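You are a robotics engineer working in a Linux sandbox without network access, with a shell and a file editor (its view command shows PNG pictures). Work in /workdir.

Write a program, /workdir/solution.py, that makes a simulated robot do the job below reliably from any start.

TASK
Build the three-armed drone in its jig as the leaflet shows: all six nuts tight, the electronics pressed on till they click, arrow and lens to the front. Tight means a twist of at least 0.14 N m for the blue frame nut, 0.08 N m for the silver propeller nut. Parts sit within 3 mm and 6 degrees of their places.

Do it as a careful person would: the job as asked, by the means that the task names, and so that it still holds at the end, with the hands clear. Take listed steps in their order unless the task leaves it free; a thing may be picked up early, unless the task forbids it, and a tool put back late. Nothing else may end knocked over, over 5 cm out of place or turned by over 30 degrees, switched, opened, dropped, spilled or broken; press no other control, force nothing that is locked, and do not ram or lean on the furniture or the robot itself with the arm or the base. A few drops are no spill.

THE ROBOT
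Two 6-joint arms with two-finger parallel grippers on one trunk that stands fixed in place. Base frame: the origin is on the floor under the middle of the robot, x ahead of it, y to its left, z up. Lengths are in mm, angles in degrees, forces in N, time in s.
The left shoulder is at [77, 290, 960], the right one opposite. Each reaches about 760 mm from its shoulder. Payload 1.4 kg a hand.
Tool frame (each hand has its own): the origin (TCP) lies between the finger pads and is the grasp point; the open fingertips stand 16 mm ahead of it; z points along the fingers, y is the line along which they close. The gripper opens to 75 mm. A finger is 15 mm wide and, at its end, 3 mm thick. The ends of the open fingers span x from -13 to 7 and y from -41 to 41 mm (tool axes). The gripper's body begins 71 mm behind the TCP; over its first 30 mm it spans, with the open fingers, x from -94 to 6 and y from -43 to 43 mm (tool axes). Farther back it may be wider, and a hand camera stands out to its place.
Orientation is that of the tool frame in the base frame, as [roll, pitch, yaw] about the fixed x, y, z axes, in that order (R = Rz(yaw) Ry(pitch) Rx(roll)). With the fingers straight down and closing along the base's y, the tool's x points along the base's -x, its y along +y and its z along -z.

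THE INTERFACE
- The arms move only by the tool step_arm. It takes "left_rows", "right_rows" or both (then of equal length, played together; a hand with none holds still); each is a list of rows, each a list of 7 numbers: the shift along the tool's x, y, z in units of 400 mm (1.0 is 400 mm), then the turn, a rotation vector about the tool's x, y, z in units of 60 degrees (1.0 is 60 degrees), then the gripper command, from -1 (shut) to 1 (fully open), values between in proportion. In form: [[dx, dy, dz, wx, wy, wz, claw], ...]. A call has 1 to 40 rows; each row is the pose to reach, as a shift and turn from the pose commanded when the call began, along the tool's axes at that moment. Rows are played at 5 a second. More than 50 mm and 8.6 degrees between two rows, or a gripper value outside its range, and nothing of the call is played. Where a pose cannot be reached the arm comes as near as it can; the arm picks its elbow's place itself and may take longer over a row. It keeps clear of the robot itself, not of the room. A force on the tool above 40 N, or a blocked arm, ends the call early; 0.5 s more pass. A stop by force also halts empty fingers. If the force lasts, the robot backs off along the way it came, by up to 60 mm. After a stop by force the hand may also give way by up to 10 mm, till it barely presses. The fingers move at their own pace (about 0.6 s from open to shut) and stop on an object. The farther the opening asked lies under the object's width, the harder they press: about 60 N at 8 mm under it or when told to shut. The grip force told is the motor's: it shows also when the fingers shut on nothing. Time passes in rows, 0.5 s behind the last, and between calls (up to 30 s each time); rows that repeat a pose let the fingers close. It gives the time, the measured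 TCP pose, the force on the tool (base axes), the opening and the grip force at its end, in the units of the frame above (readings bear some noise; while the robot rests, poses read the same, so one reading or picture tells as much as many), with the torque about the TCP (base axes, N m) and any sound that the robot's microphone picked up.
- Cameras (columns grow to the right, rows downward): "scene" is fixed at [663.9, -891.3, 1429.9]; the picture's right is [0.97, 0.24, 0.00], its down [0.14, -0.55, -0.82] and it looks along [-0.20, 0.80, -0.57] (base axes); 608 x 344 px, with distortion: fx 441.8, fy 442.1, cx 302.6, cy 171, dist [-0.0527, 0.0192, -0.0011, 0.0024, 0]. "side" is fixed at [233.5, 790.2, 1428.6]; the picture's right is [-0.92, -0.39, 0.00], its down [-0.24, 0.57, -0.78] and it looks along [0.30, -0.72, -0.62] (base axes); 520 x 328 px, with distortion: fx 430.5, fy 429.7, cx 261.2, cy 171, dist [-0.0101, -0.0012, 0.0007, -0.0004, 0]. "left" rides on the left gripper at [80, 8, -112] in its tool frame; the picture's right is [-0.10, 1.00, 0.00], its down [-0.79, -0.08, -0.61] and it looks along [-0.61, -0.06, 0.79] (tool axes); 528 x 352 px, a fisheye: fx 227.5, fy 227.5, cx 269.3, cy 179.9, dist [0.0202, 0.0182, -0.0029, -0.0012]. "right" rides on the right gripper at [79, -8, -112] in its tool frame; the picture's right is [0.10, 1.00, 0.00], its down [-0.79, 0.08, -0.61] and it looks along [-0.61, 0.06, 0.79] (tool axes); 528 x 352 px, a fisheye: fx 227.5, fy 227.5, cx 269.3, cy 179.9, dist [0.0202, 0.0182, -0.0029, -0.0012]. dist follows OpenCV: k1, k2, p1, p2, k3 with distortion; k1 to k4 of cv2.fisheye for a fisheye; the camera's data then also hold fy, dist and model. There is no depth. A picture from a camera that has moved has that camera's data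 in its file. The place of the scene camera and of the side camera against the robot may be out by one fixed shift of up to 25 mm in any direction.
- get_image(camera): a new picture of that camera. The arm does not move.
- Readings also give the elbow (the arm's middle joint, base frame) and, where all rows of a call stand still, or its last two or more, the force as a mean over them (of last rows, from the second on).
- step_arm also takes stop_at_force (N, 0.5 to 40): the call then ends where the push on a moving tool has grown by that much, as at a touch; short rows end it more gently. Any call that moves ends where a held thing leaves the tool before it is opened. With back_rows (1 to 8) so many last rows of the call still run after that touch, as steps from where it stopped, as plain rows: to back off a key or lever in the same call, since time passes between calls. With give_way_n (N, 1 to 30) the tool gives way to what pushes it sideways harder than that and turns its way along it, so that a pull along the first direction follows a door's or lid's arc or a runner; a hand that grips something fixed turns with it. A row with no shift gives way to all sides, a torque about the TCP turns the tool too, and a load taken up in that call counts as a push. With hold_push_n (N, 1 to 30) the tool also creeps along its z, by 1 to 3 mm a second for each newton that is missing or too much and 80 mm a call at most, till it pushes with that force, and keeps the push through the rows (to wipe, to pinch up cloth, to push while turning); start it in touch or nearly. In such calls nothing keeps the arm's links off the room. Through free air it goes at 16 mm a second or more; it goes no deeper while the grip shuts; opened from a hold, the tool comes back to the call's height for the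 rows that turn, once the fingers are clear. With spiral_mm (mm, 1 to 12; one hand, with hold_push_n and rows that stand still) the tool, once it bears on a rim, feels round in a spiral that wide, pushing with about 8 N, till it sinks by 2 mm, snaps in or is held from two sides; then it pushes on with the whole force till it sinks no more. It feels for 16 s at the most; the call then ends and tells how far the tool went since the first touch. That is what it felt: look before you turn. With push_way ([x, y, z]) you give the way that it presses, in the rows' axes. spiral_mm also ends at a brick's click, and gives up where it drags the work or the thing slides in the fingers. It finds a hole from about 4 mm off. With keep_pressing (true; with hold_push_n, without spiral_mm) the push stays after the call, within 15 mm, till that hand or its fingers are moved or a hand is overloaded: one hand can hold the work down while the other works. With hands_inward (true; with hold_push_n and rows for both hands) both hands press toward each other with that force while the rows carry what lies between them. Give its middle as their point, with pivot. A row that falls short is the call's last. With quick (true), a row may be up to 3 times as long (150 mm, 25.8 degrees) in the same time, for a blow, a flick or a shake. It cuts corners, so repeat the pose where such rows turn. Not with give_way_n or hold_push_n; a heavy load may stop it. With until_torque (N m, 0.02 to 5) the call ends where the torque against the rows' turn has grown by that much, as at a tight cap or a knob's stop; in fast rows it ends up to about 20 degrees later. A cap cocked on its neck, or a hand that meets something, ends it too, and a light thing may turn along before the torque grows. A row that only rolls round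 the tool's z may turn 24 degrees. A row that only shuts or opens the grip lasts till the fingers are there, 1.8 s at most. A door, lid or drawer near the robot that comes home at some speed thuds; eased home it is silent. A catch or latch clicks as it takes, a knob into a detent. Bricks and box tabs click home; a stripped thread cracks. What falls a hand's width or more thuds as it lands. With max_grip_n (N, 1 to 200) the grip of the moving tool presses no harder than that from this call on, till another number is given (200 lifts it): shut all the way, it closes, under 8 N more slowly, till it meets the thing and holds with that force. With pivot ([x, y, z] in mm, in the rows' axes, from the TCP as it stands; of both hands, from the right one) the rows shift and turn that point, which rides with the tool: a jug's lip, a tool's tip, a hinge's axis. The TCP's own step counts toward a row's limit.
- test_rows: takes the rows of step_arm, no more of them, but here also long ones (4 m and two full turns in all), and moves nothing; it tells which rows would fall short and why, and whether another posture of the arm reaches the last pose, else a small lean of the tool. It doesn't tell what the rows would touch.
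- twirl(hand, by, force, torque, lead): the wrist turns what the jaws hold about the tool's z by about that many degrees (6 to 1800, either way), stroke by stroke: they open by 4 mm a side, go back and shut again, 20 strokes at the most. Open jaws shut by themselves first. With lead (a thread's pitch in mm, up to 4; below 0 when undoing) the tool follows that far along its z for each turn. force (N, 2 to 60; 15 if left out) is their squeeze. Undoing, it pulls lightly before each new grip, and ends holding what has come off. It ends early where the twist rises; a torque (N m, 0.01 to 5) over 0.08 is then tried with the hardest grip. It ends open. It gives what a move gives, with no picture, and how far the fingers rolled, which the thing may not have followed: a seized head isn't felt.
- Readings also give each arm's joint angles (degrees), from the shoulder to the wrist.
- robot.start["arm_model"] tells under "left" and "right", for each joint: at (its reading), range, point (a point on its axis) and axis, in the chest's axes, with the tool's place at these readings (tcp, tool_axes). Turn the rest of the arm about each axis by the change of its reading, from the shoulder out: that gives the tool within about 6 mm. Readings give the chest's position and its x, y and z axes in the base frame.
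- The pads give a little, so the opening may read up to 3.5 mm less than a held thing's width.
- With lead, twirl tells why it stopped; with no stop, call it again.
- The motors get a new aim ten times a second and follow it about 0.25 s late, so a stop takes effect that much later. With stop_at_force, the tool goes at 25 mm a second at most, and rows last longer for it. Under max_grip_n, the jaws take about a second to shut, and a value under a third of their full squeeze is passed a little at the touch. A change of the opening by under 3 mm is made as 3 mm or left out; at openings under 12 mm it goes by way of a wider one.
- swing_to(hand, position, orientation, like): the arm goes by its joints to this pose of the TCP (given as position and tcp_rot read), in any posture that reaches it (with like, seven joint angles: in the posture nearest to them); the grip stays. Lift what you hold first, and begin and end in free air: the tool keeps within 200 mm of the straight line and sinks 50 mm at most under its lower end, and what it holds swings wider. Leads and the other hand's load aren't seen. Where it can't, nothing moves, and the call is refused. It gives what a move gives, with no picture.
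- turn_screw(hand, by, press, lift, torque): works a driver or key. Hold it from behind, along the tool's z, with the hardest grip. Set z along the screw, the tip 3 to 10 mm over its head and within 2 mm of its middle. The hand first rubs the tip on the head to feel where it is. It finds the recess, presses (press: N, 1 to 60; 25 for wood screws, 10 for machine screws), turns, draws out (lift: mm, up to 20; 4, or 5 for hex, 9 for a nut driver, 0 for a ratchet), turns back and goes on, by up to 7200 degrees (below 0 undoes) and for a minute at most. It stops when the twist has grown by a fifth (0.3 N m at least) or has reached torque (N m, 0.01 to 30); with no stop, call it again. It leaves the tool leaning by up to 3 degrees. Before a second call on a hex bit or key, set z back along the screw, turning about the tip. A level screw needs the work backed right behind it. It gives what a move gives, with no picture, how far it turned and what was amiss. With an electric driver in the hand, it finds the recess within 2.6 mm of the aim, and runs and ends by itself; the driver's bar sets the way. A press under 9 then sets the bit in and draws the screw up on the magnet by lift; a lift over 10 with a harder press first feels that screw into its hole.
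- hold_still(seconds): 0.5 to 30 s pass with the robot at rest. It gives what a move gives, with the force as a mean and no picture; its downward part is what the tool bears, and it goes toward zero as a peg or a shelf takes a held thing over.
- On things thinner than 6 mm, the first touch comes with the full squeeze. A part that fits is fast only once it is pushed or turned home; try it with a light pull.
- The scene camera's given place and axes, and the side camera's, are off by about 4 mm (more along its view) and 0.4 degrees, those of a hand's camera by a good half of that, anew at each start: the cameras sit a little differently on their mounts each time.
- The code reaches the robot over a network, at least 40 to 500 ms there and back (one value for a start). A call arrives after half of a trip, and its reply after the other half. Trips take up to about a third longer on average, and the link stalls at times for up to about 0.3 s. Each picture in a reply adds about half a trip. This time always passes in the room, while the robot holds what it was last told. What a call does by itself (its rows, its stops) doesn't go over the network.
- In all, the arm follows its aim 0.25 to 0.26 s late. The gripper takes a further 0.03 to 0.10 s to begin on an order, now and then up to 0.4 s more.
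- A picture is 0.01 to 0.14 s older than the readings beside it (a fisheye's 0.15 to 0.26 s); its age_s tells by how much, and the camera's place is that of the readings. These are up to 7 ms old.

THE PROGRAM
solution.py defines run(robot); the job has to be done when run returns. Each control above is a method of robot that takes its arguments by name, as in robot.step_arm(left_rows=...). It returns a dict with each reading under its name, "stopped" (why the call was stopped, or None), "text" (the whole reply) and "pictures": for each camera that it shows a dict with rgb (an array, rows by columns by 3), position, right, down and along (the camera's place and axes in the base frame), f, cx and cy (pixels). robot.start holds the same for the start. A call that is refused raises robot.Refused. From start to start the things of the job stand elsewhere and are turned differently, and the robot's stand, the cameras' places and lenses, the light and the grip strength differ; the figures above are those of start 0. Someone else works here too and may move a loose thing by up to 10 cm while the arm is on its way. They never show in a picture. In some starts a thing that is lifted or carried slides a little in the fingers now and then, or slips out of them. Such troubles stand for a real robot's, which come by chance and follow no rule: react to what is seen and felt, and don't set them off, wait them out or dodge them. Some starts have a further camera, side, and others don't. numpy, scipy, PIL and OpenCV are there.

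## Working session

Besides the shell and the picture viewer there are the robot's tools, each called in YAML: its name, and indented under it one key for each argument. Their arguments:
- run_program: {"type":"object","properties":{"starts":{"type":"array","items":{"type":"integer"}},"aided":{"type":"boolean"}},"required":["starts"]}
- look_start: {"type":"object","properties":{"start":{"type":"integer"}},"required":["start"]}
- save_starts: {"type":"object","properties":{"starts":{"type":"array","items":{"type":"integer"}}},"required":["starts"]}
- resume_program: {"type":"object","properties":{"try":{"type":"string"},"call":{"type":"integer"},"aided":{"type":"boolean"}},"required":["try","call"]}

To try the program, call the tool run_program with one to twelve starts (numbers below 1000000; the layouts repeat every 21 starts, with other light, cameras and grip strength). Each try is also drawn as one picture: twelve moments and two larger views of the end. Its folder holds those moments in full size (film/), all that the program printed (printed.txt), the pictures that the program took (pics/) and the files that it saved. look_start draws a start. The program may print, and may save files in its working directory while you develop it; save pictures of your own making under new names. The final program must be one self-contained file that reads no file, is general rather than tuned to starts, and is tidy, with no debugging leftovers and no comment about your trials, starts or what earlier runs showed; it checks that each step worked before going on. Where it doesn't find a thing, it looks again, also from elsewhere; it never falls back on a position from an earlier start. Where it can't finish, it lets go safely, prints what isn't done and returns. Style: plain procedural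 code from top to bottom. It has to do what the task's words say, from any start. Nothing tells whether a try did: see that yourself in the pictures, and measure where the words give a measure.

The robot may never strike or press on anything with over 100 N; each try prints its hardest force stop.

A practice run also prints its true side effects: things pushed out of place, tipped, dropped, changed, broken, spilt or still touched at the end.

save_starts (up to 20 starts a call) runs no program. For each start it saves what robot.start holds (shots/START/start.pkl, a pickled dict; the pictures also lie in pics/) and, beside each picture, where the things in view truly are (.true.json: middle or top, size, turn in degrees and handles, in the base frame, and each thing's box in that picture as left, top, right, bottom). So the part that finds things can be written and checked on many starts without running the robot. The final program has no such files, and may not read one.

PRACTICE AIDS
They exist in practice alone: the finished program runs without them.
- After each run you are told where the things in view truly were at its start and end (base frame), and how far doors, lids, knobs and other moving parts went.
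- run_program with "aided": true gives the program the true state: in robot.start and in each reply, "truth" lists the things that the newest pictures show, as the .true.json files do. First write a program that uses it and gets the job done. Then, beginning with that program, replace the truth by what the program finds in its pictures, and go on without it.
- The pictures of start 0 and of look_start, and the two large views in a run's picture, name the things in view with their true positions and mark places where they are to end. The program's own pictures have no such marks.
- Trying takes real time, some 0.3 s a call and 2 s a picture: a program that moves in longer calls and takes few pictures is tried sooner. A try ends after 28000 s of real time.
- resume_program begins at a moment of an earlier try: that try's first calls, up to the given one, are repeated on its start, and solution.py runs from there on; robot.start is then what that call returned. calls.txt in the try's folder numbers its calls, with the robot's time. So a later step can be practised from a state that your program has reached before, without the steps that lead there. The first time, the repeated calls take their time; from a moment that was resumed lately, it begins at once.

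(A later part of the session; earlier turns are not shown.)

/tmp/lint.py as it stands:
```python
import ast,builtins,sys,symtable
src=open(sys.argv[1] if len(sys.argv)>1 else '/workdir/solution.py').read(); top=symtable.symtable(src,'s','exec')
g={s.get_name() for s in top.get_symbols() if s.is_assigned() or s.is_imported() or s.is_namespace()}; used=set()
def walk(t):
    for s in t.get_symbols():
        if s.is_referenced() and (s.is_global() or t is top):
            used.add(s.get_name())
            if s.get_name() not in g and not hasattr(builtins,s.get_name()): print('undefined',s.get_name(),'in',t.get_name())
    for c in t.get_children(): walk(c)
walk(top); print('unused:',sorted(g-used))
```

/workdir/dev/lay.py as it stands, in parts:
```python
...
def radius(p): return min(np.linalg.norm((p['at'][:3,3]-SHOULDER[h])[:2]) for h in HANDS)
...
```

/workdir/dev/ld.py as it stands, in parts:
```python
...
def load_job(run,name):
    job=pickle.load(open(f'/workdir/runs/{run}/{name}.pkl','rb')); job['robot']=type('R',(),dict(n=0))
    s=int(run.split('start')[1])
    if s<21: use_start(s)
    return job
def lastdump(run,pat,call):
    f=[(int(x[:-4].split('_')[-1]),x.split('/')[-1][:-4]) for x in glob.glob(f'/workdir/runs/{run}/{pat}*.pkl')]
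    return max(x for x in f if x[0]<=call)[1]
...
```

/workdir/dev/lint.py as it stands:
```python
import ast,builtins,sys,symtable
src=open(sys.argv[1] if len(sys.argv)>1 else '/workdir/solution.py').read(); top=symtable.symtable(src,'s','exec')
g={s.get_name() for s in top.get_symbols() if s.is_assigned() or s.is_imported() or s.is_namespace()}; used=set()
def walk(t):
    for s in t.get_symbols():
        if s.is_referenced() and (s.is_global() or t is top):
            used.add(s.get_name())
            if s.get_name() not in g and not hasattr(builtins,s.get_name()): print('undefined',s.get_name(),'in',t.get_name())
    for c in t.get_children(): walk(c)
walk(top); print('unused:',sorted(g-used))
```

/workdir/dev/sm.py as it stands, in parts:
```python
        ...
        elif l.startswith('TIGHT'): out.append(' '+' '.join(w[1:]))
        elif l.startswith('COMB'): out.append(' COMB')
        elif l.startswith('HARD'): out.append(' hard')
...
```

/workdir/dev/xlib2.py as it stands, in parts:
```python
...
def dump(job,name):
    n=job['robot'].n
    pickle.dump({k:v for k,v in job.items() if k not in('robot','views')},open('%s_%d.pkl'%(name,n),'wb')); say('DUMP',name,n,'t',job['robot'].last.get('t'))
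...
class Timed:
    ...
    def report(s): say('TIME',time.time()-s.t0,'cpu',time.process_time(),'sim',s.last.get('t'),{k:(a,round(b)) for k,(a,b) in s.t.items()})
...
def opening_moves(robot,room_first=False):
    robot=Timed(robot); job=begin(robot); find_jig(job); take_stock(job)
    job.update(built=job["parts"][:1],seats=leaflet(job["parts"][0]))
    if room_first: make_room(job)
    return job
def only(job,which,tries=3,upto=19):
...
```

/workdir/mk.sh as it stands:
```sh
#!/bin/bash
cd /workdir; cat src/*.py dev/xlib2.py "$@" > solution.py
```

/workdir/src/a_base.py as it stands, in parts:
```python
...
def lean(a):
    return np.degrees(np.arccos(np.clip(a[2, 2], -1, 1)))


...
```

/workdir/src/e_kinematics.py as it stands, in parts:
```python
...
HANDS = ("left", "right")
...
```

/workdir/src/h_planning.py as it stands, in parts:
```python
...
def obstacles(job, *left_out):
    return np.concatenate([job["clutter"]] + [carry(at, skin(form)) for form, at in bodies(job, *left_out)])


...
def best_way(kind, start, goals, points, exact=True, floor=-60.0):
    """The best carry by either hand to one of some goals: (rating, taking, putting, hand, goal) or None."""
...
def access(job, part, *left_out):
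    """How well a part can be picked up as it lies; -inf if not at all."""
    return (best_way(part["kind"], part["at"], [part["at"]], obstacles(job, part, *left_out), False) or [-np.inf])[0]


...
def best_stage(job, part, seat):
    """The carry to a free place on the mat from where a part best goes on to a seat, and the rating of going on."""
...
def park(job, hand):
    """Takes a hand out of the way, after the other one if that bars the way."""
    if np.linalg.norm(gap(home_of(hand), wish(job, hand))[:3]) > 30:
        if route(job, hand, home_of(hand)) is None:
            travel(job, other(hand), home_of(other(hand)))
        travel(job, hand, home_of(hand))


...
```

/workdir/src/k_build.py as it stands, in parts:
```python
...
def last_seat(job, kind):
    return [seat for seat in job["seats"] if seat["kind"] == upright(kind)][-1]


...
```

```bash
cd /workdir && sed -n 1,4p dev/ld.py; sed -n 74,84p dev/ld.py; cat dev/lay.py; cat > /tmp/d2.py <<'EOF'
exec(open('/workdir/dev/ld.py').read()); exec(open('/workdir/dev/lay.py').read())
import time,sys
for s in map(int,sys.argv[1:]):
    job=load_job(f'039_start{s}',lastdump(f'039_start{s}','seat0',9999))
    for p in job['parts']:
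        if p['state']=='loose':
            t=time.time(); a=access(job,p)
            if a<-8 or radius(p)>650:
                w=best_way(p['kind'],p['at'],[p['at']],obstacles(job,p),False)
                first,onw=best_stage(job,p,last_seat(job,p['kind']))
                print(s,p['kind'],p['at'][:3,3].round(),radius(p).round(),'lean',lean(p['at']).round(),'access',round(a,1),w and (w[3],w[1]['name']),'stage',first and (round(first[0],1),first[3],first[1]['name'],first[4][:2,3].round()),onw and round(onw,1),'t',round(time.time()-t,1))
EOF
(python /tmp/d2.py 5 6 17 > /tmp/o1 2>&1 &) ; python /tmp/d2.py 18 8 9 4; sleep 5; cat /tmp/o1
```

```text
import glob,sys,pickle,json
sys.path.insert(0,'/workdir/dev')
for _f in sorted(glob.glob('/workdir/src/*.py')):
    exec(compile(open(_f).read(),_f,'exec'))
def calls_of(run):
    import re
    return [int(re.match(r'\s*(\d+)',l).group(1)) for l in open('/workdir/runs/'+run+'/calls.txt') if 'get_image' in l]
def load_job(run,name):
    job=pickle.load(open(f'/workdir/runs/{run}/{name}.pkl','rb')); job['robot']=type('R',(),dict(n=0))
    s=int(run.split('start')[1])
    if s<21: use_start(s)
    return job
def lastdump(run,pat,call):
    f=[(int(x[:-4].split('_')[-1]),x.split('/')[-1][:-4]) for x in glob.glob(f'/workdir/runs/{run}/{pat}*.pkl')]
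    return max(x for x in f if x[0]<=call)[1]
def layout(s):
    f=glob.glob(f'/workdir/runs/034_start{s}/seat0_*.pkl')
    if f:
        job=pickle.load(open(f[0],'rb'))
    else:
        parts,jig=pickle.load(open(f'/tmp/found{s}.pkl','rb')); job=dict(clutter=np.zeros((0,3)),lost=[]); set_jig(job,jig)
        job['parts']+=[p for p in parts if p['kind']!='lower plate']
    job.update(built=job['parts'][:1],seats=leaflet(job['parts'][0])); return job
def radius(p): return min(np.linalg.norm((p['at'][:3,3]-SHOULDER[h])[:2]) for h in HANDS)
def draw(job,txt=''):
    im=np.full((480,800,3),128,np.uint8); jig=job['jig']
    P=lambda p:np.int32(np.c_[400-p[:,1]*0.8,660-p[:,0]*0.8])
    cv2.polylines(im,[P(carry(jig,np.c_[rect(*np.c_[MAT_MIDDLE-MAT_HALF,MAT_MIDDLE+MAT_HALF].ravel()),np.zeros(4)]))],True,(90,90,90),1)
    for form,at in bodies(job):
        for so in form['solids']: cv2.fillConvexPoly(im,cv2.convexHull(P(carry(at,so['v']))),so['colour'].tolist() if form is not SHAPES['propeller nut'] else (255,255,255))
    for h in HANDS:
        for r,c in((620,(0,255,0)),(690,(255,255,0)),(750,(255,0,0))): cv2.circle(im,tuple(P(SHOULDER[h][None])[0].tolist()),int(r*0.8),c,1)
    cv2.putText(im,txt,(30,460),0,1,(255,255,255),2); return im
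18 propeller [706.  91. 743.] 679.0 lean 2.0 access -21.1 ('left', (1, 135, 46, 4)) stage (np.float64(-16.7), 'left', (1, 135, 46, 4), array([469., 471.])) 0.5 t 7.1
18 propeller nut [682. 595. 742.] 689.0 lean 0.0 access -12.3 ('left', (0, 135, 52, 2.5)) stage (np.float64(-8.7), 'left', (0, 135, 52, 5.5), array([455., 513.])) 3.0 t 3.0
8 propeller [697.  42. 742.] 688.0 lean 1.0 access -20.4 ('left', (1, 210, 50, 4)) stage (np.float64(-16.6), 'left', (1, 210, 50, 4), array([351., -90.])) 0.8 t 9.4
8 propeller [ 673. -186.  742.] 624.0 lean 0.0 access -11.4 ('right', (1, -45, 50, 5.5)) stage (np.float64(-12.1), 'right', (1, -45, 43, 4), array([337., 264.])) 0.8 t 8.8
8 frame nut [181. 110. 742.] 225.0 lean 0.0 access -10.2 ('left', (0, 315, -10, 5.5)) stage (np.float64(-4.0), 'left', (0, 315, -10, 5.5), array([364., 207.])) 5.4 t 2.6
9 battery [717. 289. 742.] 657.0 lean 0.0 access -2.3 ('left', (1, 180, 52, 7.5)) stage (np.float64(-1.5), 'left', (1, 180, 52, 7.5), array([334.,  30.])) 5.4 t 2.2
9 propeller [692.  22. 743.] 691.0 lean 0.0 access -22.0 ('left', (5, 180, 46, 2.5)) stage (np.float64(-19.3), 'left', (0, 180, 48, 2.5), array([335., -90.])) -3.5 t 8.9
4 propeller [ 732. -334.  744.] 673.0 lean 2.0 access -3.5 ('right', (0, 0, 52, 7.5)) stage (np.float64(-5.8), 'right', (0, 0, 50, 4), array([337., 240.])) -2.5 t 7.9
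5 propeller [705.  -2. 741.] 711.0 lean 3.0 access -21.2 ('right', (4, -15, 50, 4)) stage (np.float64(-21.5), 'right', (4, -15, 50, 2.5), array([337., 181.])) -3.4 t 7.3
6 propeller [703.  53. 741.] 689.0 lean 1.0 access -31.3 ('left', (1, 225, 52, 2.5)) stage (np.float64(-23.9), 'left', (1, 225, 50, 4), array([ 374., -120.])) -3.4 t 7.6
6 propeller [ 704. -120.  741.] 668.0 lean 1.0 access -17.0 ('right', (1, -45, 50, 4)) stage (np.float64(-14.9), 'right', (1, -45, 48, 4), array([394., -61.])) -3.4 t 7.6
17 propeller [ 736. -125.  743.] 698.0 lean 1.0 access -17.8 ('right', (2, 15, 50, 2.5)) stage (np.float64(-17.8), 'right', (2, 15, 50, 2.5), array([405., 170.])) -3.9 t 5.2
17 GPS [723. 418. 742.] 673.0 lean 0.0 access -0.4 ('left', (0, 15, 52, 7.5)) stage (np.float64(-0.0), 'left', (0, 15, 52, 7.5), array([425., -49.])) 3.2 t 1.8
17 propeller [751. -11. 742.] 749.0 lean 5.0 access -inf None stage None None t 1.1
```

```bash
cd /workdir && python - <<'EOF'
s=open('dev/sm.py').read()
s=s.replace("""        elif l.startswith('COMB')""","""        elif l.startswith('  TIP'): out.append(' tip%s'%w[1])
        elif l.startswith('  WIGGLE'): out.append('W')
        elif l.startswith('ADRIFT'): out.append(' ADRIFT')
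        elif l.startswith('REFUSED'): out.append(' REFUSED')
        elif l.startswith('COMB')""")
open('dev/sm.py','w').write(s)
EOF
cat > dev/x43.py <<'EOF'

def run(robot):
    job=opening_moves(robot,room_first=True)
    only(job,[0,1,2,13,14,15,16,17,18])
    dump(job,'end')
    for hand in HANDS: park(job,hand)
    job['robot'].report()
EOF
./mk.sh dev/x43.py; python dev/lint.py
```

```text
unused: ['go_on', 'json', 'of', 'resume', 'run', 'take_up_auto', 'tipped_shape', 'tr', 'truth_parts']
```

run_program:
  starts: [2,4,5,6,8,9,10,14,17,18]
  aided: true

```text
start 2: the program crashed; ended at 716 s after 395 calls; force stops 0; side effects: none; picture: runs/043_start2/film.png
truly, at the start (base frame, mm): motor arm middle [342.0, -163.0, 764.0], turned -89.0 degrees; orange propeller middle [517.0, -132.0, 746.0], turned -171.0 degrees; motor arm middle [407.0, -227.0, 764.0], turned -90.0 degrees; orange propeller middle [424.0, -345.0, 746.0], turned -21.0 degrees; motor arm middle [532.0, -231.0, 764.0], turned -75.0 degrees; orange propeller middle [687.0, -94.0, 746.0], turned 47.0 degrees; upper frame plate middle [428.0, 247.0, 764.0], turned -2.0 degrees; blue frame nut middle [383.0, 99.0, 748.0], turned -58.0 degrees; blue frame nut middle [317.0, 142.0, 748.0], turned -95.0 degrees; blue frame nut middle [352.0, -4.0, 748.0], turned -77.0 degrees; silver propeller nut middle [586.0, -25.0, 751.0], turned -84.0 degrees; silver propeller nut middle [546.0, -63.0, 751.0], turned -124.0 degrees; silver propeller nut middle [610.0, -114.0, 751.0], turned -92.0 degrees; flight controller middle [616.0, 340.0, 749.0], turned -139.0 degrees; flight battery middle [659.0, 129.0, 751.0], turned -133.0 degrees; nose camera middle [532.0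, 136.0, 752.0], turned -163.0 degrees
truly, at the end (base frame, mm): motor arm middle [572.0, 24.0, 795.0], turned -1.0 degrees; orange propeller middle [474.0, 150.0, 804.0], turned 45.0 degrees; motor arm middle [475.0, -50.0, 795.0], turned -90.0 degrees; orange propeller middle [476.0, -100.0, 804.0], turned 54.0 degrees; motor arm middle [475.0, 100.0, 795.0], turned 90.0 degrees; orange propeller middle [622.0, 23.0, 804.0], turned 30.0 degrees; upper frame plate middle [428.0, 247.0, 764.0], turned -2.0 degrees; blue frame nut middle [383.0, 99.0, 748.0], turned -58.0 degrees; blue frame nut middle [317.0, 142.0, 748.0], turned -95.0 degrees; blue frame nut middle [352.0, -4.0, 748.0], turned -77.0 degrees; silver propeller nut middle [475.0, 151.0, 823.0], turned -113.0 degrees; silver propeller nut middle [546.0, -63.0, 751.0], turned -124.0 degrees; silver propeller nut middle [610.0, -114.0, 751.0], turned -92.0 degrees; flight controller middle [616.0, 340.0, 749.0], turned -139.0 degrees; flight battery middle [659.0, 129.0, 751.0], turned -133.0 degrees; nose camera middle [532.0, 136.0, 752.0], turned -163.0 degrees
Traceback (most recent call last):
  File "solution.py", line 2296, in run
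    only(job,[0,1,2,13,14,15,16,17,18])
    ~~~~^^^^^^^^^^^^^^^^^^^^^^^^^^^^^^^
  File "solution.py", line 2278, in only
    fill(job,seat); break
    ~~~~^^^^^^^^^^
  File "solution.py", line 2142, in fill
    hand, under = tighten(job, seat, part), job["built"][seat["over"]]
                  ~~~~~~~^^^^^^^^^^^^^^^^^
  File "solution.py", line 1781, in tighten
    hand, stroke = best_stroke(job, part, place)
                   ~~~~~~~~~~~^^^^^^^^^^^^^^^^^^
  File "solution.py", line 1762, in best_stroke
    level = [dict(p, at=goal_of(p["seat"])) if p["kind"] == "plate" else p for p in job["parts"] if p is not part]
                                ~^^^^^^^^
KeyError: 'seat'

start 4: the program crashed; ended at 771 s after 377 calls; force stops 0; side effects: none; picture: runs/043_start4/film.png
truly, at the start (base frame, mm): motor arm middle [337.0, -318.0, 764.0], turned -106.0 degrees; orange propeller middle [671.0, -255.0, 746.0], turned -139.0 degrees; motor arm middle [406.0, -285.0, 764.0], turned -91.0 degrees; orange propeller middle [742.0, -330.0, 744.0], turned 12.0 degrees; motor arm middle [463.0, -323.0, 764.0], turned -84.0 degrees; orange propeller middle [520.0, -276.0, 746.0], turned 104.0 degrees; upper frame plate middle [407.0, 200.0, 766.0], turned -46.0 degrees; blue frame nut middle [387.0, 74.0, 748.0], turned 141.0 degrees; blue frame nut middle [325.0, 38.0, 748.0], turned -83.0 degrees; blue frame nut middle [373.0, -82.0, 748.0], turned -26.0 degrees; silver propeller nut middle [599.0, -130.0, 751.0], turned -105.0 degrees; silver propeller nut middle [575.0, -212.0, 751.0], turned -91.0 degrees; silver propeller nut middle [542.0, -165.0, 751.0], turned 99.0 degrees; flight controller middle [618.0, 36.0, 749.0], turned -86.0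 degrees; flight battery middle [590.0, 168.0, 751.0], turned 148.0 degrees; nose camera middle [469.0, -423.0, 752.0], turned 71.0 degrees
truly, at the end (base frame, mm): motor arm middle [571.0, -76.0, 795.0], turned -1.0 degrees; orange propeller middle [477.0, -200.0, 804.0], turned -135.0 degrees; motor arm middle [476.0, -150.0, 795.0], turned -89.0 degrees; orange propeller middle [621.0, -76.0, 804.0], turned 60.0 degrees; motor arm middle [477.0, 0.0, 795.0], turned 88.0 degrees; orange propeller middle [479.0, 51.0, 804.0], turned -136.0 degrees; upper frame plate middle [407.0, 200.0, 766.0], turned -46.0 degrees; blue frame nut middle [387.0, 74.0, 748.0], turned 141.0 degrees; blue frame nut middle [325.0, 38.0, 748.0], turned -83.0 degrees; blue frame nut middle [373.0, -82.0, 748.0], turned -26.0 degrees; silver propeller nut middle [599.0, -130.0, 751.0], turned -105.0 degrees; silver propeller nut middle [479.0, 51.0, 823.0], turned -77.0 degrees; silver propeller nut middle [542.0, -165.0, 751.0], turned 99.0 degrees; flight controller middle [618.0, 36.0, 749.0], turned -86.0 degrees; flight battery middle [590.0, 168.0, 751.0], turned 148.0 degrees; nose camera middle [469.0, -423.0, 752.0], turned 71.0 degrees
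Setback: the GPS, tipped by (0, 54, 0) is not where it was.
Traceback (most recent call last):
  File "solution.py", line 2296, in run
    only(job,[0,1,2,13,14,15,16,17,18])
    ~~~~^^^^^^^^^^^^^^^^^^^^^^^^^^^^^^^
  File "solution.py", line 2278, in only
    fill(job,seat); break
    ~~~~^^^^^^^^^^
  File "solution.py", line 2142, in fill
    hand, under = tighten(job, seat, part), job["built"][seat["over"]]
                  ~~~~~~~^^^^^^^^^^^^^^^^^
  File "solution.py", line 1781, in tighten
    hand, stroke = best_stroke(job, part, place)
                   ~~~~~~~~~~~^^^^^^^^^^^^^^^^^^
  File "solution.py", line 1762, in best_stroke
    level = [dict(p, at=goal_of(p["seat"])) if p["kind"] == "plate" else p for p in job["parts"] if p is not part]
                                ~^^^^^^^^
KeyError: 'seat'

start 5: the program crashed; ended at 611 s after 304 calls; force stops 0; side effects: none; picture: runs/043_start5/film.png
truly, at the start (base frame, mm): motor arm middle [341.0, -192.0, 764.0], turned -95.0 degrees; orange propeller middle [698.0, -22.0, 746.0], turned 149.0 degrees; motor arm middle [427.0, -256.0, 764.0], turned -86.0 degrees; orange propeller middle [556.0, -315.0, 746.0], turned -118.0 degrees; motor arm middle [484.0, -236.0, 764.0], turned 93.0 degrees; orange propeller middle [665.0, -188.0, 746.0], turned 4.0 degrees; upper frame plate middle [402.0, 331.0, 766.0], turned -23.0 degrees; blue frame nut middle [371.0, 153.0, 748.0], turned -96.0 degrees; blue frame nut middle [330.0, 96.0, 748.0], turned -170.0 degrees; blue frame nut middle [359.0, 51.0, 748.0], turned -85.0 degrees; silver propeller nut middle [577.0, -60.0, 751.0], turned -7.0 degrees; silver propeller nut middle [574.0, -105.0, 751.0], turned -117.0 degrees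; silver propeller nut middle [661.0, 49.0, 751.0], turned -81.0 degrees; flight controller middle [328.0, -66.0, 749.0], turned -177.0 degrees; flight battery middle [678.0, 121.0, 751.0], turned 168.0 degrees; nose camera middle [410.0, -151.0, 752.0], turned 77.0 degrees
truly, at the end (base frame, mm): motor arm middle [572.0, 24.0, 795.0], turned 0.0 degrees; orange propeller middle [476.0, 149.0, 804.0], turned 46.0 degrees; motor arm middle [475.0, -51.0, 795.0], turned -90.0 degrees; orange propeller middle [475.0, -101.0, 804.0], turned -136.0 degrees; motor arm middle [476.0, 100.0, 795.0], turned 90.0 degrees; orange propeller middle [622.0, 23.0, 804.0], turned 29.0 degrees; upper frame plate middle [402.0, 331.0, 766.0], turned -23.0 degrees; blue frame nut middle [371.0, 153.0, 748.0], turned -96.0 degrees; blue frame nut middle [330.0, 96.0, 748.0], turned -170.0 degrees; blue frame nut middle [359.0, 51.0, 748.0], turned -85.0 degrees; silver propeller nut middle [577.0, -60.0, 751.0], turned -7.0 degrees; silver propeller nut middle [574.0, -105.0, 751.0], turned -117.0 degrees; silver propeller nut middle [476.0, 150.0, 823.0], turned 69.0 degrees; flight controller middle [328.0, -66.0, 749.0], turned -177.0 degrees; flight battery middle [678.0, 121.0, 751.0], turned 168.0 degrees; nose camera middle [410.0, -151.0, 752.0], turned 77.0 degrees
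Traceback (most recent call last):
  File "solution.py", line 2296, in run
    only(job,[0,1,2,13,14,15,16,17,18])
    ~~~~^^^^^^^^^^^^^^^^^^^^^^^^^^^^^^^
  File "solution.py", line 2278, in only
    fill(job,seat); break
    ~~~~^^^^^^^^^^
  File "solution.py", line 2142, in fill
    hand, under = tighten(job, seat, part), job["built"][seat["over"]]
                  ~~~~~~~^^^^^^^^^^^^^^^^^
  File "solution.py", line 1781, in tighten
    hand, stroke = best_stroke(job, part, place)
                   ~~~~~~~~~~~^^^^^^^^^^^^^^^^^^
  File "solution.py", line 1762, in best_stroke
    level = [dict(p, at=goal_of(p["seat"])) if p["kind"] == "plate" else p for p in job["parts"] if p is not part]
                                ~^^^^^^^^
KeyError: 'seat'

start 6: the program crashed; ended at 931 s after 413 calls; force stops 0; side effects: none; picture: runs/043_start6/film.png
truly, at the start (base frame, mm): motor arm middle [341.0, -222.0, 764.0], turned -93.0 degrees; orange propeller middle [525.0, -308.0, 746.0], turned 94.0 degrees; motor arm middle [420.0, -147.0, 764.0], turned -90.0 degrees; orange propeller middle [712.0, -122.0, 744.0], turned -86.0 degrees; motor arm middle [464.0, -212.0, 764.0], turned -91.0 degrees; orange propeller middle [704.0, 54.0, 744.0], turned 125.0 degrees; upper frame plate middle [423.0, 366.0, 761.0], turned -176.0 degrees; blue frame nut middle [419.0, 111.0, 748.0], turned -88.0 degrees; blue frame nut middle [352.0, 124.0, 748.0], turned 79.0 degrees; blue frame nut middle [385.0, 74.0, 748.0], turned -15.0 degrees; silver propeller nut middle [524.0, -69.0, 751.0], turned -155.0 degrees; silver propeller nut middle [591.0, -123.0, 751.0], turned 15.0 degrees; silver propeller nut middle [622.0, -88.0, 751.0], turned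 -82.0 degrees; flight controller middle [569.0, 318.0, 749.0], turned 132.0 degrees; flight battery middle [574.0, 255.0, 751.0], turned -173.0 degrees; nose camera middle [547.0, 125.0, 752.0], turned 35.0 degrees
truly, at the end (base frame, mm): motor arm middle [475.0, 101.0, 795.0], turned 89.0 degrees; orange propeller middle [473.0, -100.0, 804.0], turned -137.0 degrees; motor arm middle [474.0, -50.0, 795.0], turned -91.0 degrees; orange propeller middle [476.0, 151.0, 804.0], turned -135.0 degrees; motor arm middle [571.0, 23.0, 795.0], turned -3.0 degrees; orange propeller middle [621.0, 21.0, 804.0], turned 14.0 degrees; upper frame plate middle [423.0, 366.0, 761.0], turned -176.0 degrees; blue frame nut middle [419.0, 111.0, 748.0], turned -88.0 degrees; blue frame nut middle [352.0, 124.0, 748.0], turned 79.0 degrees; blue frame nut middle [385.0, 74.0, 748.0], turned -15.0 degrees; silver propeller nut middle [476.0, 151.0, 823.0], turned 144.0 degrees; silver propeller nut middle [591.0, -123.0, 751.0], turned 15.0 degrees; silver propeller nut middle [622.0, -88.0, 751.0], turned -82.0 degrees; flight controller middle [569.0, 318.0, 749.0], turned 132.0 degrees; flight battery middle [574.0, 255.0, 751.0], turned -173.0 degrees; nose camera middle [547.0, 125.0, 752.0], turned 35.0 degrees
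Traceback (most recent call last):
  File "solution.py", line 2296, in run
    only(job,[0,1,2,13,14,15,16,17,18])
    ~~~~^^^^^^^^^^^^^^^^^^^^^^^^^^^^^^^
  File "solution.py", line 2278, in only
    fill(job,seat); break
    ~~~~^^^^^^^^^^
  File "solution.py", line 2142, in fill
    hand, under = tighten(job, seat, part), job["built"][seat["over"]]
                  ~~~~~~~^^^^^^^^^^^^^^^^^
  File "solution.py", line 1781, in tighten
    hand, stroke = best_stroke(job, part, place)
                   ~~~~~~~~~~~^^^^^^^^^^^^^^^^^^
  File "solution.py", line 1762, in best_stroke
    level = [dict(p, at=goal_of(p["seat"])) if p["kind"] == "plate" else p for p in job["parts"] if p is not part]
                                ~^^^^^^^^
KeyError: 'seat'

start 8: the program crashed; ended at 1074 s after 510 calls; force stops 0; side effects: none; picture: runs/043_start8/film.png
truly, at the start (base frame, mm): motor arm middle [491.0, -201.0, 764.0], turned -38.0 degrees; orange propeller middle [674.0, -184.0, 744.0], turned 84.0 degrees; motor arm middle [557.0, -174.0, 764.0], turned -46.0 degrees; orange propeller middle [698.0, 43.0, 746.0], turned -53.0 degrees; motor arm middle [579.0, -98.0, 764.0], turned -54.0 degrees; orange propeller middle [391.0, -86.0, 746.0], turned 90.0 degrees; upper frame plate middle [264.0, 424.0, 760.0], turned -49.0 degrees; blue frame nut middle [181.0, 111.0, 748.0], turned -44.0 degrees; blue frame nut middle [303.0, 3.0, 748.0], turned -65.0 degrees; blue frame nut middle [261.0, -23.0, 748.0], turned -13.0 degrees; silver propeller nut middle [523.0, 26.0, 751.0], turned -44.0 degrees; silver propeller nut middle [579.0, -7.0, 751.0], turned -42.0 degrees; silver propeller nut middle [595.0, 135.0, 751.0], turned -77.0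 degrees; flight controller middle [431.0, 197.0, 749.0], turned -127.0 degrees; flight battery middle [397.0, 269.0, 751.0], turned 0.0 degrees; nose camera middle [252.0, 126.0, 752.0], turned -87.0 degrees
truly, at the end (base frame, mm): motor arm middle [335.0, 124.0, 795.0], turned 135.0 degrees; orange propeller middle [478.0, -18.0, 804.0], turned 89.0 degrees; motor arm middle [442.0, 18.0, 795.0], turned -45.0 degrees; orange propeller middle [493.0, 173.0, 804.0], turned -1.0 degrees; motor arm middle [457.0, 139.0, 795.0], turned 44.0 degrees; orange propeller middle [299.0, 160.0, 804.0], turned 90.0 degrees; upper frame plate middle [264.0, 424.0, 760.0], turned -49.0 degrees; blue frame nut middle [181.0, 111.0, 748.0], turned -44.0 degrees; blue frame nut middle [303.0, 3.0, 748.0], turned -65.0 degrees; blue frame nut middle [261.0, -23.0, 748.0], turned -13.0 degrees; silver propeller nut middle [299.0, 160.0, 823.0], turned -28.0 degrees; silver propeller nut middle [325.0, -30.0, 751.0], turned -13.0 degrees; silver propeller nut middle [595.0, 135.0, 751.0], turned -77.0 degrees; flight controller middle [431.0, 197.0, 749.0], turned -127.0 degrees; flight battery middle [397.0, 269.0, 751.0], turned 0.0 degrees; nose camera middle [252.0, 126.0, 752.0], turned -87.0 degrees
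Setback: the frame nut is not where it was.
Setback: the frame nut is not where it was.
Setback: the frame nut is not where it was.
Setback: the frame nut is not where it was.
Setback: the frame nut is not where it was.
Setback: the frame nut is not where it was.
Setback: the frame nut is not where it was.
Setback: the frame nut is not where it was.
Setback: the frame nut is not where it was.
Setback: the frame nut is not where it was.
Traceback (most recent call last):
  File "solution.py", line 2296, in run
    only(job,[0,1,2,13,14,15,16,17,18])
    ~~~~^^^^^^^^^^^^^^^^^^^^^^^^^^^^^^^
  File "solution.py", line 2278, in only
    fill(job,seat); break
    ~~~~^^^^^^^^^^
  File "solution.py", line 2142, in fill
    hand, under = tighten(job, seat, part), job["built"][seat["over"]]
                  ~~~~~~~^^^^^^^^^^^^^^^^^
  File "solution.py", line 1781, in tighten
    hand, stroke = best_stroke(job, part, place)
                   ~~~~~~~~~~~^^^^^^^^^^^^^^^^^^
  File "solution.py", line 1762, in best_stroke
    level = [dict(p, at=goal_of(p["seat"])) if p["kind"] == "plate" else p for p in job["parts"] if p is not part]
                                ~^^^^^^^^
KeyError: 'seat'

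start 9: the program crashed; ended at 574 s after 301 calls; force stops 0; side effects: none; picture: runs/043_start9/film.png
truly, at the start (base frame, mm): motor arm middle [330.0, -243.0, 764.0], turned -98.0 degrees; orange propeller middle [690.0, 20.0, 746.0], turned 77.0 degrees; motor arm middle [404.0, -283.0, 764.0], turned -97.0 degrees; orange propeller middle [422.0, -424.0, 746.0], turned -3.0 degrees; motor arm middle [475.0, -274.0, 764.0], turned -76.0 degrees; orange propeller middle [609.0, -264.0, 746.0], turned 44.0 degrees; upper frame plate middle [433.0, 240.0, 768.0], turned -90.0 degrees; blue frame nut middle [380.0, 116.0, 748.0], turned 117.0 degrees; blue frame nut middle [350.0, -22.0, 748.0], turned -71.0 degrees; blue frame nut middle [392.0, 57.0, 748.0], turned -102.0 degrees; silver propeller nut middle [552.0, -141.0, 751.0], turned 19.0 degrees; silver propeller nut middle [588.0, -169.0, 751.0], turned -75.0 degrees; silver propeller nut middle [620.0, -131.0, 751.0], turned -56.0 degrees; flight controller middle [602.0, 51.0, 749.0], turned -86.0 degrees; flight battery middle [717.0, 289.0, 750.0], turned 58.0 degrees; nose camera middle [532.0, 82.0, 752.0], turned -114.0 degrees
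truly, at the end (base frame, mm): motor arm middle [571.0, -27.0, 795.0], turned -1.0 degrees; orange propeller middle [621.0, -28.0, 804.0], turned 135.0 degrees; motor arm middle [476.0, -101.0, 795.0], turned -89.0 degrees; orange propeller middle [477.0, -152.0, 804.0], turned 45.0 degrees; motor arm middle [475.0, 50.0, 795.0], turned 91.0 degrees; orange propeller middle [473.0, 100.0, 804.0], turned 49.0 degrees; upper frame plate middle [433.0, 240.0, 768.0], turned -90.0 degrees; blue frame nut middle [380.0, 116.0, 748.0], turned 117.0 degrees; blue frame nut middle [350.0, -22.0, 748.0], turned -71.0 degrees; blue frame nut middle [392.0, 57.0, 748.0], turned -102.0 degrees; silver propeller nut middle [552.0, -141.0, 751.0], turned 19.0 degrees; silver propeller nut middle [588.0, -169.0, 751.0], turned -75.0 degrees; silver propeller nut middle [474.0, 100.0, 823.0], turned -38.0 degrees; flight controller middle [602.0, 51.0, 749.0], turned -86.0 degrees; flight battery middle [717.0, 289.0, 750.0], turned 58.0 degrees; nose camera middle [378.0, 8.0, 752.0], turned -135.0 degrees
Traceback (most recent call last):
  File "solution.py", line 2296, in run
    only(job,[0,1,2,13,14,15,16,17,18])
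    ~~~~^^^^^^^^^^^^^^^^^^^^^^^^^^^^^^^
  File "solution.py", line 2278, in only
    fill(job,seat); break
    ~~~~^^^^^^^^^^
  File "solution.py", line 2142, in fill
    hand, under = tighten(job, seat, part), job["built"][seat["over"]]
                  ~~~~~~~^^^^^^^^^^^^^^^^^
  File "solution.py", line 1781, in tighten
    hand, stroke = best_stroke(job, part, place)
                   ~~~~~~~~~~~^^^^^^^^^^^^^^^^^^
  File "solution.py", line 1762, in best_stroke
    level = [dict(p, at=goal_of(p["seat"])) if p["kind"] == "plate" else p for p in job["parts"] if p is not part]
                                ~^^^^^^^^
KeyError: 'seat'

start 10: the program crashed; ended at 1068 s after 508 calls; force stops 0; side effects: none; picture: runs/043_start10/film.png
truly, at the start (base frame, mm): motor arm middle [356.0, -328.0, 764.0], turned 84.0 degrees; orange propeller middle [730.0, -347.0, 744.0], turned -129.0 degrees; motor arm middle [422.0, -325.0, 764.0], turned -92.0 degrees; orange propeller middle [394.0, -471.0, 745.0], turned -177.0 degrees; motor arm middle [568.0, -294.0, 764.0], turned -107.0 degrees; orange propeller middle [651.0, -230.0, 746.0], turned 86.0 degrees; upper frame plate middle [452.0, 164.0, 765.0], turned -175.0 degrees; blue frame nut middle [323.0, 99.0, 748.0], turned -74.0 degrees; blue frame nut middle [334.0, -17.0, 748.0], turned 67.0 degrees; blue frame nut middle [375.0, -9.0, 748.0], turned 109.0 degrees; silver propeller nut middle [530.0, -156.0, 751.0], turned -98.0 degrees; silver propeller nut middle [539.0, -192.0, 751.0], turned -58.0 degrees; silver propeller nut middle [592.0, -159.0, 751.0], turned -110.0 degrees; flight controller middle [383.0, -186.0, 749.0], turned 1.0 degrees; flight battery middle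 [574.0, 192.0, 751.0], turned -73.0 degrees; nose camera middle [655.0, 60.0, 752.0], turned -13.0 degrees
truly, at the end (base frame, mm): motor arm middle [475.0, -151.0, 795.0], turned -90.0 degrees; orange propeller middle [476.0, -201.0, 804.0], turned -135.0 degrees; motor arm middle [475.0, 1.0, 795.0], turned 90.0 degrees; orange propeller middle [474.0, 51.0, 804.0], turned -135.0 degrees; motor arm middle [572.0, -75.0, 795.0], turned 0.0 degrees; orange propeller middle [653.0, -242.0, 749.0], turned 39.0 degrees; upper frame plate middle [452.0, 164.0, 765.0], turned -175.0 degrees; blue frame nut middle [323.0, 99.0, 748.0], turned -74.0 degrees; blue frame nut middle [334.0, -17.0, 748.0], turned 67.0 degrees; blue frame nut middle [375.0, -9.0, 748.0], turned 109.0 degrees; silver propeller nut middle [495.0, -277.0, 751.0], turned 76.0 degrees; silver propeller nut middle [475.0, 51.0, 823.0], turned 14.0 degrees; silver propeller nut middle [592.0, -159.0, 751.0], turned -110.0 degrees; flight controller middle [383.0, -186.0, 749.0], turned 1.0 degrees; flight battery middle [574.0, 192.0, 751.0], turned -73.0 degrees; nose camera middle [655.0, 60.0, 752.0], turned -13.0 degrees
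Traceback (most recent call last):
  File "solution.py", line 2296, in run
    only(job,[0,1,2,13,14,15,16,17,18])
    ~~~~^^^^^^^^^^^^^^^^^^^^^^^^^^^^^^^
  File "solution.py", line 2278, in only
    fill(job,seat); break
    ~~~~^^^^^^^^^^
  File "solution.py", line 2142, in fill
    hand, under = tighten(job, seat, part), job["built"][seat["over"]]
                  ~~~~~~~^^^^^^^^^^^^^^^^^
  File "solution.py", line 1781, in tighten
    hand, stroke = best_stroke(job, part, place)
                   ~~~~~~~~~~~^^^^^^^^^^^^^^^^^^
  File "solution.py", line 1762, in best_stroke
    level = [dict(p, at=goal_of(p["seat"])) if p["kind"] == "plate" else p for p in job["parts"] if p is not part]
                                ~^^^^^^^^
KeyError: 'seat'

start 14: the program crashed; ended at 674 s after 333 calls; force stops 0; side effects: none; picture: runs/043_start14/film.png
truly, at the start (base frame, mm): motor arm middle [339.0, -146.0, 764.0], turned -107.0 degrees; orange propeller middle [431.0, -346.0, 746.0], turned 158.0 degrees; motor arm middle [404.0, -226.0, 764.0], turned -88.0 degrees; orange propeller middle [564.0, -170.0, 746.0], turned -166.0 degrees; motor arm middle [473.0, -204.0, 764.0], turned -93.0 degrees; orange propeller middle [680.0, 92.0, 746.0], turned 111.0 degrees; upper frame plate middle [515.0, 336.0, 765.0], turned -4.0 degrees; blue frame nut middle [342.0, 170.0, 748.0], turned -112.0 degrees; blue frame nut middle [390.0, 147.0, 748.0], turned 54.0 degrees; blue frame nut middle [356.0, -53.0, 748.0], turned -78.0 degrees; silver propeller nut middle [536.0, -105.0, 751.0], turned -73.0 degrees; silver propeller nut middle [647.0, -105.0, 751.0], turned -68.0 degrees; silver propeller nut middle [656.0, -63.0, 751.0], turned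 -77.0 degrees; flight controller middle [655.0, -194.0, 749.0], turned 117.0 degrees; flight battery middle [678.0, 224.0, 751.0], turned 105.0 degrees; nose camera middle [705.0, -63.0, 750.0], turned -37.0 degrees
truly, at the end (base frame, mm): motor arm middle [475.0, -52.0, 795.0], turned -90.0 degrees; orange propeller middle [476.0, -102.0, 804.0], turned -59.0 degrees; motor arm middle [476.0, 100.0, 795.0], turned 89.0 degrees; orange propeller middle [478.0, 150.0, 804.0], turned -135.0 degrees; motor arm middle [571.0, 23.0, 795.0], turned -1.0 degrees; orange propeller middle [622.0, 22.0, 804.0], turned 136.0 degrees; upper frame plate middle [515.0, 336.0, 765.0], turned -4.0 degrees; blue frame nut middle [342.0, 170.0, 748.0], turned -112.0 degrees; blue frame nut middle [390.0, 147.0, 748.0], turned 54.0 degrees; blue frame nut middle [356.0, -53.0, 748.0], turned -78.0 degrees; silver propeller nut middle [477.0, 150.0, 823.0], turned -12.0 degrees; silver propeller nut middle [647.0, -105.0, 751.0], turned -68.0 degrees; silver propeller nut middle [656.0, -63.0, 751.0], turned -77.0 degrees; flight controller middle [655.0, -194.0, 749.0], turned 117.0 degrees; flight battery middle [678.0, 224.0, 751.0], turned 105.0 degrees; nose camera middle [705.0, -63.0, 750.0], turned -37.0 degrees
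Traceback (most recent call last):
  File "solution.py", line 2296, in run
    only(job,[0,1,2,13,14,15,16,17,18])
    ~~~~^^^^^^^^^^^^^^^^^^^^^^^^^^^^^^^
  File "solution.py", line 2278, in only
    fill(job,seat); break
    ~~~~^^^^^^^^^^
  File "solution.py", line 2142, in fill
    hand, under = tighten(job, seat, part), job["built"][seat["over"]]
                  ~~~~~~~^^^^^^^^^^^^^^^^^
  File "solution.py", line 1781, in tighten
    hand, stroke = best_stroke(job, part, place)
                   ~~~~~~~~~~~^^^^^^^^^^^^^^^^^^
  File "solution.py", line 1762, in best_stroke
    level = [dict(p, at=goal_of(p["seat"])) if p["kind"] == "plate" else p for p in job["parts"] if p is not part]
                                ~^^^^^^^^
KeyError: 'seat'

start 17: the program crashed; ended at 794 s after 344 calls; force stops 0; side effects: none; picture: runs/043_start17/film.png
truly, at the start (base frame, mm): motor arm middle [375.0, -192.0, 764.0], turned -97.0 degrees; orange propeller middle [736.0, -125.0, 746.0], turned 179.0 degrees; motor arm middle [444.0, -150.0, 764.0], turned -85.0 degrees; orange propeller middle [619.0, -250.0, 746.0], turned -121.0 degrees; motor arm middle [541.0, -218.0, 764.0], turned -96.0 degrees; orange propeller middle [747.0, -12.0, 746.0], turned 68.0 degrees; upper frame plate middle [498.0, 390.0, 765.0], turned 133.0 degrees; blue frame nut middle [386.0, 240.0, 748.0], turned -110.0 degrees; blue frame nut middle [475.0, 182.0, 748.0], turned -77.0 degrees; blue frame nut middle [457.0, 227.0, 748.0], turned -169.0 degrees; silver propeller nut middle [587.0, -17.0, 751.0], turned -65.0 degrees; silver propeller nut middle [511.0, -89.0, 751.0], turned -83.0 degrees; silver propeller nut middle [644.0, 9.0, 751.0], turned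 -55.0 degrees; flight controller middle [594.0, -86.0, 749.0], turned -170.0 degrees; flight battery middle [646.0, 290.0, 751.0], turned -120.0 degrees; nose camera middle [384.0, 74.0, 752.0], turned 117.0 degrees
truly, at the end (base frame, mm): motor arm middle [526.0, -1.0, 795.0], turned -89.0 degrees; orange propeller middle [527.0, -51.0, 804.0], turned -135.0 degrees; motor arm middle [621.0, 74.0, 795.0], turned 0.0 degrees; orange propeller middle [525.0, 200.0, 804.0], turned -133.0 degrees; motor arm middle [525.0, 150.0, 795.0], turned 90.0 degrees; orange propeller middle [747.0, -12.0, 746.0], turned 68.0 degrees; upper frame plate middle [498.0, 390.0, 765.0], turned 133.0 degrees; blue frame nut middle [386.0, 240.0, 748.0], turned -110.0 degrees; blue frame nut middle [475.0, 182.0, 748.0], turned -77.0 degrees; blue frame nut middle [457.0, 227.0, 748.0], turned -169.0 degrees; silver propeller nut middle [446.0, 153.0, 751.0], turned -47.0 degrees; silver propeller nut middle [405.0, 29.0, 751.0], turned 113.0 degrees; silver propeller nut middle [525.0, 200.0, 823.0], turned -40.0 degrees; flight controller middle [594.0, -86.0, 749.0], turned -170.0 degrees; flight battery middle [646.0, 290.0, 751.0], turned -120.0 degrees; nose camera middle [384.0, 74.0, 752.0], turned 117.0 degrees
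Traceback (most recent call last):
  File "solution.py", line 2296, in run
    only(job,[0,1,2,13,14,15,16,17,18])
    ~~~~^^^^^^^^^^^^^^^^^^^^^^^^^^^^^^^
  File "solution.py", line 2278, in only
    fill(job,seat); break
    ~~~~^^^^^^^^^^
  File "solution.py", line 2142, in fill
    hand, under = tighten(job, seat, part), job["built"][seat["over"]]
                  ~~~~~~~^^^^^^^^^^^^^^^^^
  File "solution.py", line 1781, in tighten
    hand, stroke = best_stroke(job, part, place)
                   ~~~~~~~~~~~^^^^^^^^^^^^^^^^^^
  File "solution.py", line 1762, in best_stroke
    level = [dict(p, at=goal_of(p["seat"])) if p["kind"] == "plate" else p for p in job["parts"] if p is not part]
                                ~^^^^^^^^
KeyError: 'seat'

start 18: the program crashed; ended at 923 s after 384 calls; force stops 0; side effects: none; picture: runs/043_start18/film.png
truly, at the start (base frame, mm): motor arm middle [461.0, 86.0, 764.0], turned -32.0 degrees; orange propeller middle [659.0, 272.0, 746.0], turned -41.0 degrees; motor arm middle [557.0, 104.0, 764.0], turned -46.0 degrees; orange propeller middle [802.0, 248.0, 746.0], turned 152.0 degrees; motor arm middle [629.0, 195.0, 764.0], turned -18.0 degrees; orange propeller middle [705.0, 93.0, 746.0], turned -143.0 degrees; upper frame plate middle [122.0, 518.0, 760.0], turned 151.0 degrees; blue frame nut middle [246.0, 357.0, 748.0], turned -16.0 degrees; blue frame nut middle [331.0, 184.0, 748.0], turned -59.0 degrees; blue frame nut middle [266.0, 279.0, 748.0], turned -71.0 degrees; silver propeller nut middle [473.0, 435.0, 751.0], turned -40.0 degrees; silver propeller nut middle [551.0, 366.0, 751.0], turned -48.0 degrees; silver propeller nut middle [565.0, 451.0, 751.0], turned -25.0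 degrees; flight controller middle [295.0, 337.0, 749.0], turned 148.0 degrees; flight battery middle [340.0, 524.0, 751.0], turned 53.0 degrees; nose camera middle [353.0, 232.0, 752.0], turned 73.0 degrees
truly, at the end (base frame, mm): motor arm middle [371.0, 371.0, 795.0], turned 135.0 degrees; orange propeller middle [514.0, 228.0, 804.0], turned 31.0 degrees; motor arm middle [478.0, 264.0, 795.0], turned -45.0 degrees; orange propeller middle [335.0, 406.0, 804.0], turned -89.0 degrees; motor arm middle [491.0, 385.0, 795.0], turned 46.0 degrees; orange propeller middle [526.0, 422.0, 804.0], turned -180.0 degrees; upper frame plate middle [122.0, 518.0, 760.0], turned 151.0 degrees; blue frame nut middle [246.0, 357.0, 748.0], turned -16.0 degrees; blue frame nut middle [331.0, 184.0, 748.0], turned -59.0 degrees; blue frame nut middle [266.0, 279.0, 748.0], turned -71.0 degrees; silver propeller nut middle [443.0, 439.0, 751.0], turned -12.0 degrees; silver propeller nut middle [449.0, 416.0, 750.0], turned -39.0 degrees; silver propeller nut middle [335.0, 406.0, 823.0], turned -121.0 degrees; flight controller middle [295.0, 337.0, 749.0], turned 148.0 degrees; flight battery middle [340.0, 524.0, 751.0], turned 53.0 degrees; nose camera middle [373.0, 147.0, 752.0], turned -30.0 degrees
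Traceback (most recent call last):
  File "solution.py", line 2296, in run
    only(job,[0,1,2,13,14,15,16,17,18])
    ~~~~^^^^^^^^^^^^^^^^^^^^^^^^^^^^^^^
  File "solution.py", line 2278, in only
    fill(job,seat); break
    ~~~~^^^^^^^^^^
  File "solution.py", line 2142, in fill
    hand, under = tighten(job, seat, part), job["built"][seat["over"]]
                  ~~~~~~~^^^^^^^^^^^^^^^^^
  File "solution.py", line 1781, in tighten
    hand, stroke = best_stroke(job, part, place)
                   ~~~~~~~~~~~^^^^^^^^^^^^^^^^^^
  File "solution.py", line 1762, in best_stroke
    level = [dict(p, at=goal_of(p["seat"])) if p["kind"] == "plate" else p for p in job["parts"] if p is not part]
                                ~^^^^^^^^
KeyError: 'seat'
```

```bash
cd /workdir; python dev/sm.py 043
```

```text
== 043_start2  hard prop nut R1(stage) hard prop R2(stage)
 0@77 t186: arm R-3.... ck0.68
 1@106 t240: arm R2........ ck0.79
 2@146 t302: arm L0.... ck0.76
 13@176 t358: prop L2..... ck0.87
 14@207 t413: prop R1~..................... [!propeller does not go onto its seat 297] prop R2~...... ck0.85
 15@338 t619: prop R-5...... ck0.69
 16@372 t670: prop nut L2... tip0.39.
== 043_start4  GPS, tipped by (0, 90, 0) R-19(stage){0,90,0)right-18.56False(15,210,54,5.5} GPS, tipped by (0, 90, 0) R5(stage) GPS, tipped by (0, 54, 0) R4(stage) GPS, tipped by (0, 54, 0) L3(stage) [!GPS, tipped by (0, 54, 0) is not where it was 128] hard receiver L-27(stage){2,165,54,2.5}
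 0@157 t374: arm R1..... ck0.74
 1@187 t428: arm R4.... ck0.78
 2@215 t473: arm R-7.......... ck0.7
 13@261 t550: prop R-1... ck0.79
 14@286 t596: prop R-3.... ck0.81
 15@314 t643: prop R-10(stage){0,0,52,4} ADRIFT prop R-2.... ck0.78
 16@358 t734: prop nut R1.. tip0.86.
== 043_start5  hard COMB hard prop nut L-1(stage) hard prop R-18(stage){2,0,50,2.5}
 0@96 t235: arm R-1.... ck0.76
 1@124 t286: arm R2........ ck0.78
 2@164 t350: arm L-1.... ck0.78
 13@194 t406: prop L2.... ck0.82
 14@222 t460: prop R1.... ck0.86
 15@250 t509: prop R-2..... ck0.71
 16@281 t562: prop nut L3.... tip1.3.
== 043_start6  hard prop nut R2(stage) hard COMB hard COMB
 0@89 t214: arm R4(stage) arm L4.... ck0.71
 1@132 t310: arm R2......... ck0.68
 2@175 t382: arm R4(stage) arm L0..... ck0.72
 13@224 t482: prop R-4~..... ck0.76
 14@255 t541: prop R2... ck0.83
 15@280 t592: antenna L2(stage) prop L-20(stage){3,195,50,2.5} prop L-21(stage){5,195,50,2.5} prop L-23(stage){3,180,50,2.5} prop R0..... ck0.62
 16@392 t886: prop nut L3... tip2.24.
== 043_start8  hard prop nut L2(stage) hard frame nut L-4(stage) [!frame nut is not where it was 66] <blocked 69> hard frame nut L-4(stage) [!frame nut is not where it was 74] hard frame nut L-4(stage) [!frame nut is not where it was 80] <blocked 83> REFUSED hard frame nut L-4(stage) [!frame nut is not where it was 87] <blocked 90> hard frame nut L-4(stage) [!frame nut is not where it was 95] <blocked 98> hard frame nut L-4(stage) [!frame nut is not where it was 103] <blocked 106> hard frame nut L-4(stage) [!frame nut is not where it was 111] <blocked 114> hard frame nut L-3(stage) [!frame nut is not where it was 119] <blocked 122> REFUSED hard frame nut L-4(stage) [!frame nut is not where it was 126] <blocked 129> hard frame nut L-4(stage) [!frame nut is not where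 it was 134] <blocked 137> hard prop nut R1(stage)
 0@158 t439: arm R2... ck0.71
 1@182 t486: arm R2........... REFUSED................. [!arm does not go onto its seat 298] arm R2.... ck0.67
 2@333 t705: arm L-6..... ck0.72
 13@368 t771: prop R0...... ck0.76
 14@403 t832: prop R-12(stage){1,-45,43,4} [!propeller is not where it was 408] prop R0..... ck0.74
 15@442 t918: prop L-17(stage){1,210,50,4} prop L2.... ck0.78
 16@485 t1023: prop nut L5.. tip1.71.W.
== 043_start9  hard COMB
 0@60 t135: arm R1..~.. ck0.7
 1@88 t188: arm R2 [!arm is not where it was 91] arm R4.... ck0.73
 2@122 t245: arm L0...... ck0.75
 13@156 t303: prop R-2~.... ck0.8
 14@184 t352: prop R2~...... ck0.83
 15@218 t408: camera L4(stage) prop L-7~..~...... ck0.74
 16@275 t518: prop nut R0.... tip1.23.W.
== 043_start10  hard prop nut R4(stage) hard prop nut R3(stage)
 0@83 t213: arm R1......... ck0.75
 1@126 t296: arm R4...... ck0.78
 2@160 t364: arm R2(stage) arm R1.... ck0.68
 13@204 t463: prop R-1~..... ck0.81
 14@235 t521: prop R-12(stage){1,-45,40,4} [!fingers did not close on propeller 244] prop R-16(stage){1,-30,50,4} prop R2..... ck0.85
 15@307 t701: [!no upright propeller is to be seen 367] [!no upright propeller is to be seen 427] [!no upright propeller is to be seen 487]
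 16@487 t1021: prop nut L2... tip1.79.
== 043_start14  hard prop nut R4(stage)
 0@63 t149: arm R3(stage) arm L4.... ck0.69
 1@106 t242: arm R2...... ck0.74
 2@140 t295: arm R2(stage) [!arm is not where it was 143] arm R4(stage) arm L0...... ck0.65
 13@198 t407: prop R-3~..... ck0.68
 14@229 t460: prop R2.... ck0.84
 15@259 t511: prop L-12(stage){1,225,46,4} prop L-1~.... ck0.76
 16@310 t629: prop nut L2... tip0.35.
== 043_start17  hard hard prop nut R1(stage) hard hard prop nut L-3(stage) hard hard prop nut R5(stage) hard
 0@98 t256: arm R4(stage) arm L3... ck0.78
 1@139 t358: arm L0 ADRIFT... ck0.72
 2@173 t423: arm L0...... ck0.79
 13@209 t495: prop R-6..... ck0.68
 14@240 t557: prop R-18(stage){2,15,50,2.5} prop R0............... ck0.85
 15@318 t725: [!no way to reach propeller 318] [!no way to reach propeller 318] [!no way to reach propeller 318]
 16@318 t725: prop nut L3... tip1.04.W.
== 043_start18  hard prop nut L3(stage) hard COMB hard prop L-37(stage){7,180,52,2.5} hard prop nut L5(stage) hard prop nut L5(stage) hard camera L5(stage)
 0@145 t383: arm L3(stage) arm L4... ck0.8
 1@185 t479: arm L1 <left the tool 196> [!arm slipped out of fingers 198] arm L3.... ck0.74
 2@229 t570: arm L0... ck0.75
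 13@254 t627: prop L2...... ck0.8
 14@288 t703: prop L-2.... ck0.77
 15@316 t770: prop L-15(stage){1,135,48,4} [!fingers did not close on propeller 325] prop L-5..... ck0.74
 16@362 t872: prop nut L5... tip2.23.
```

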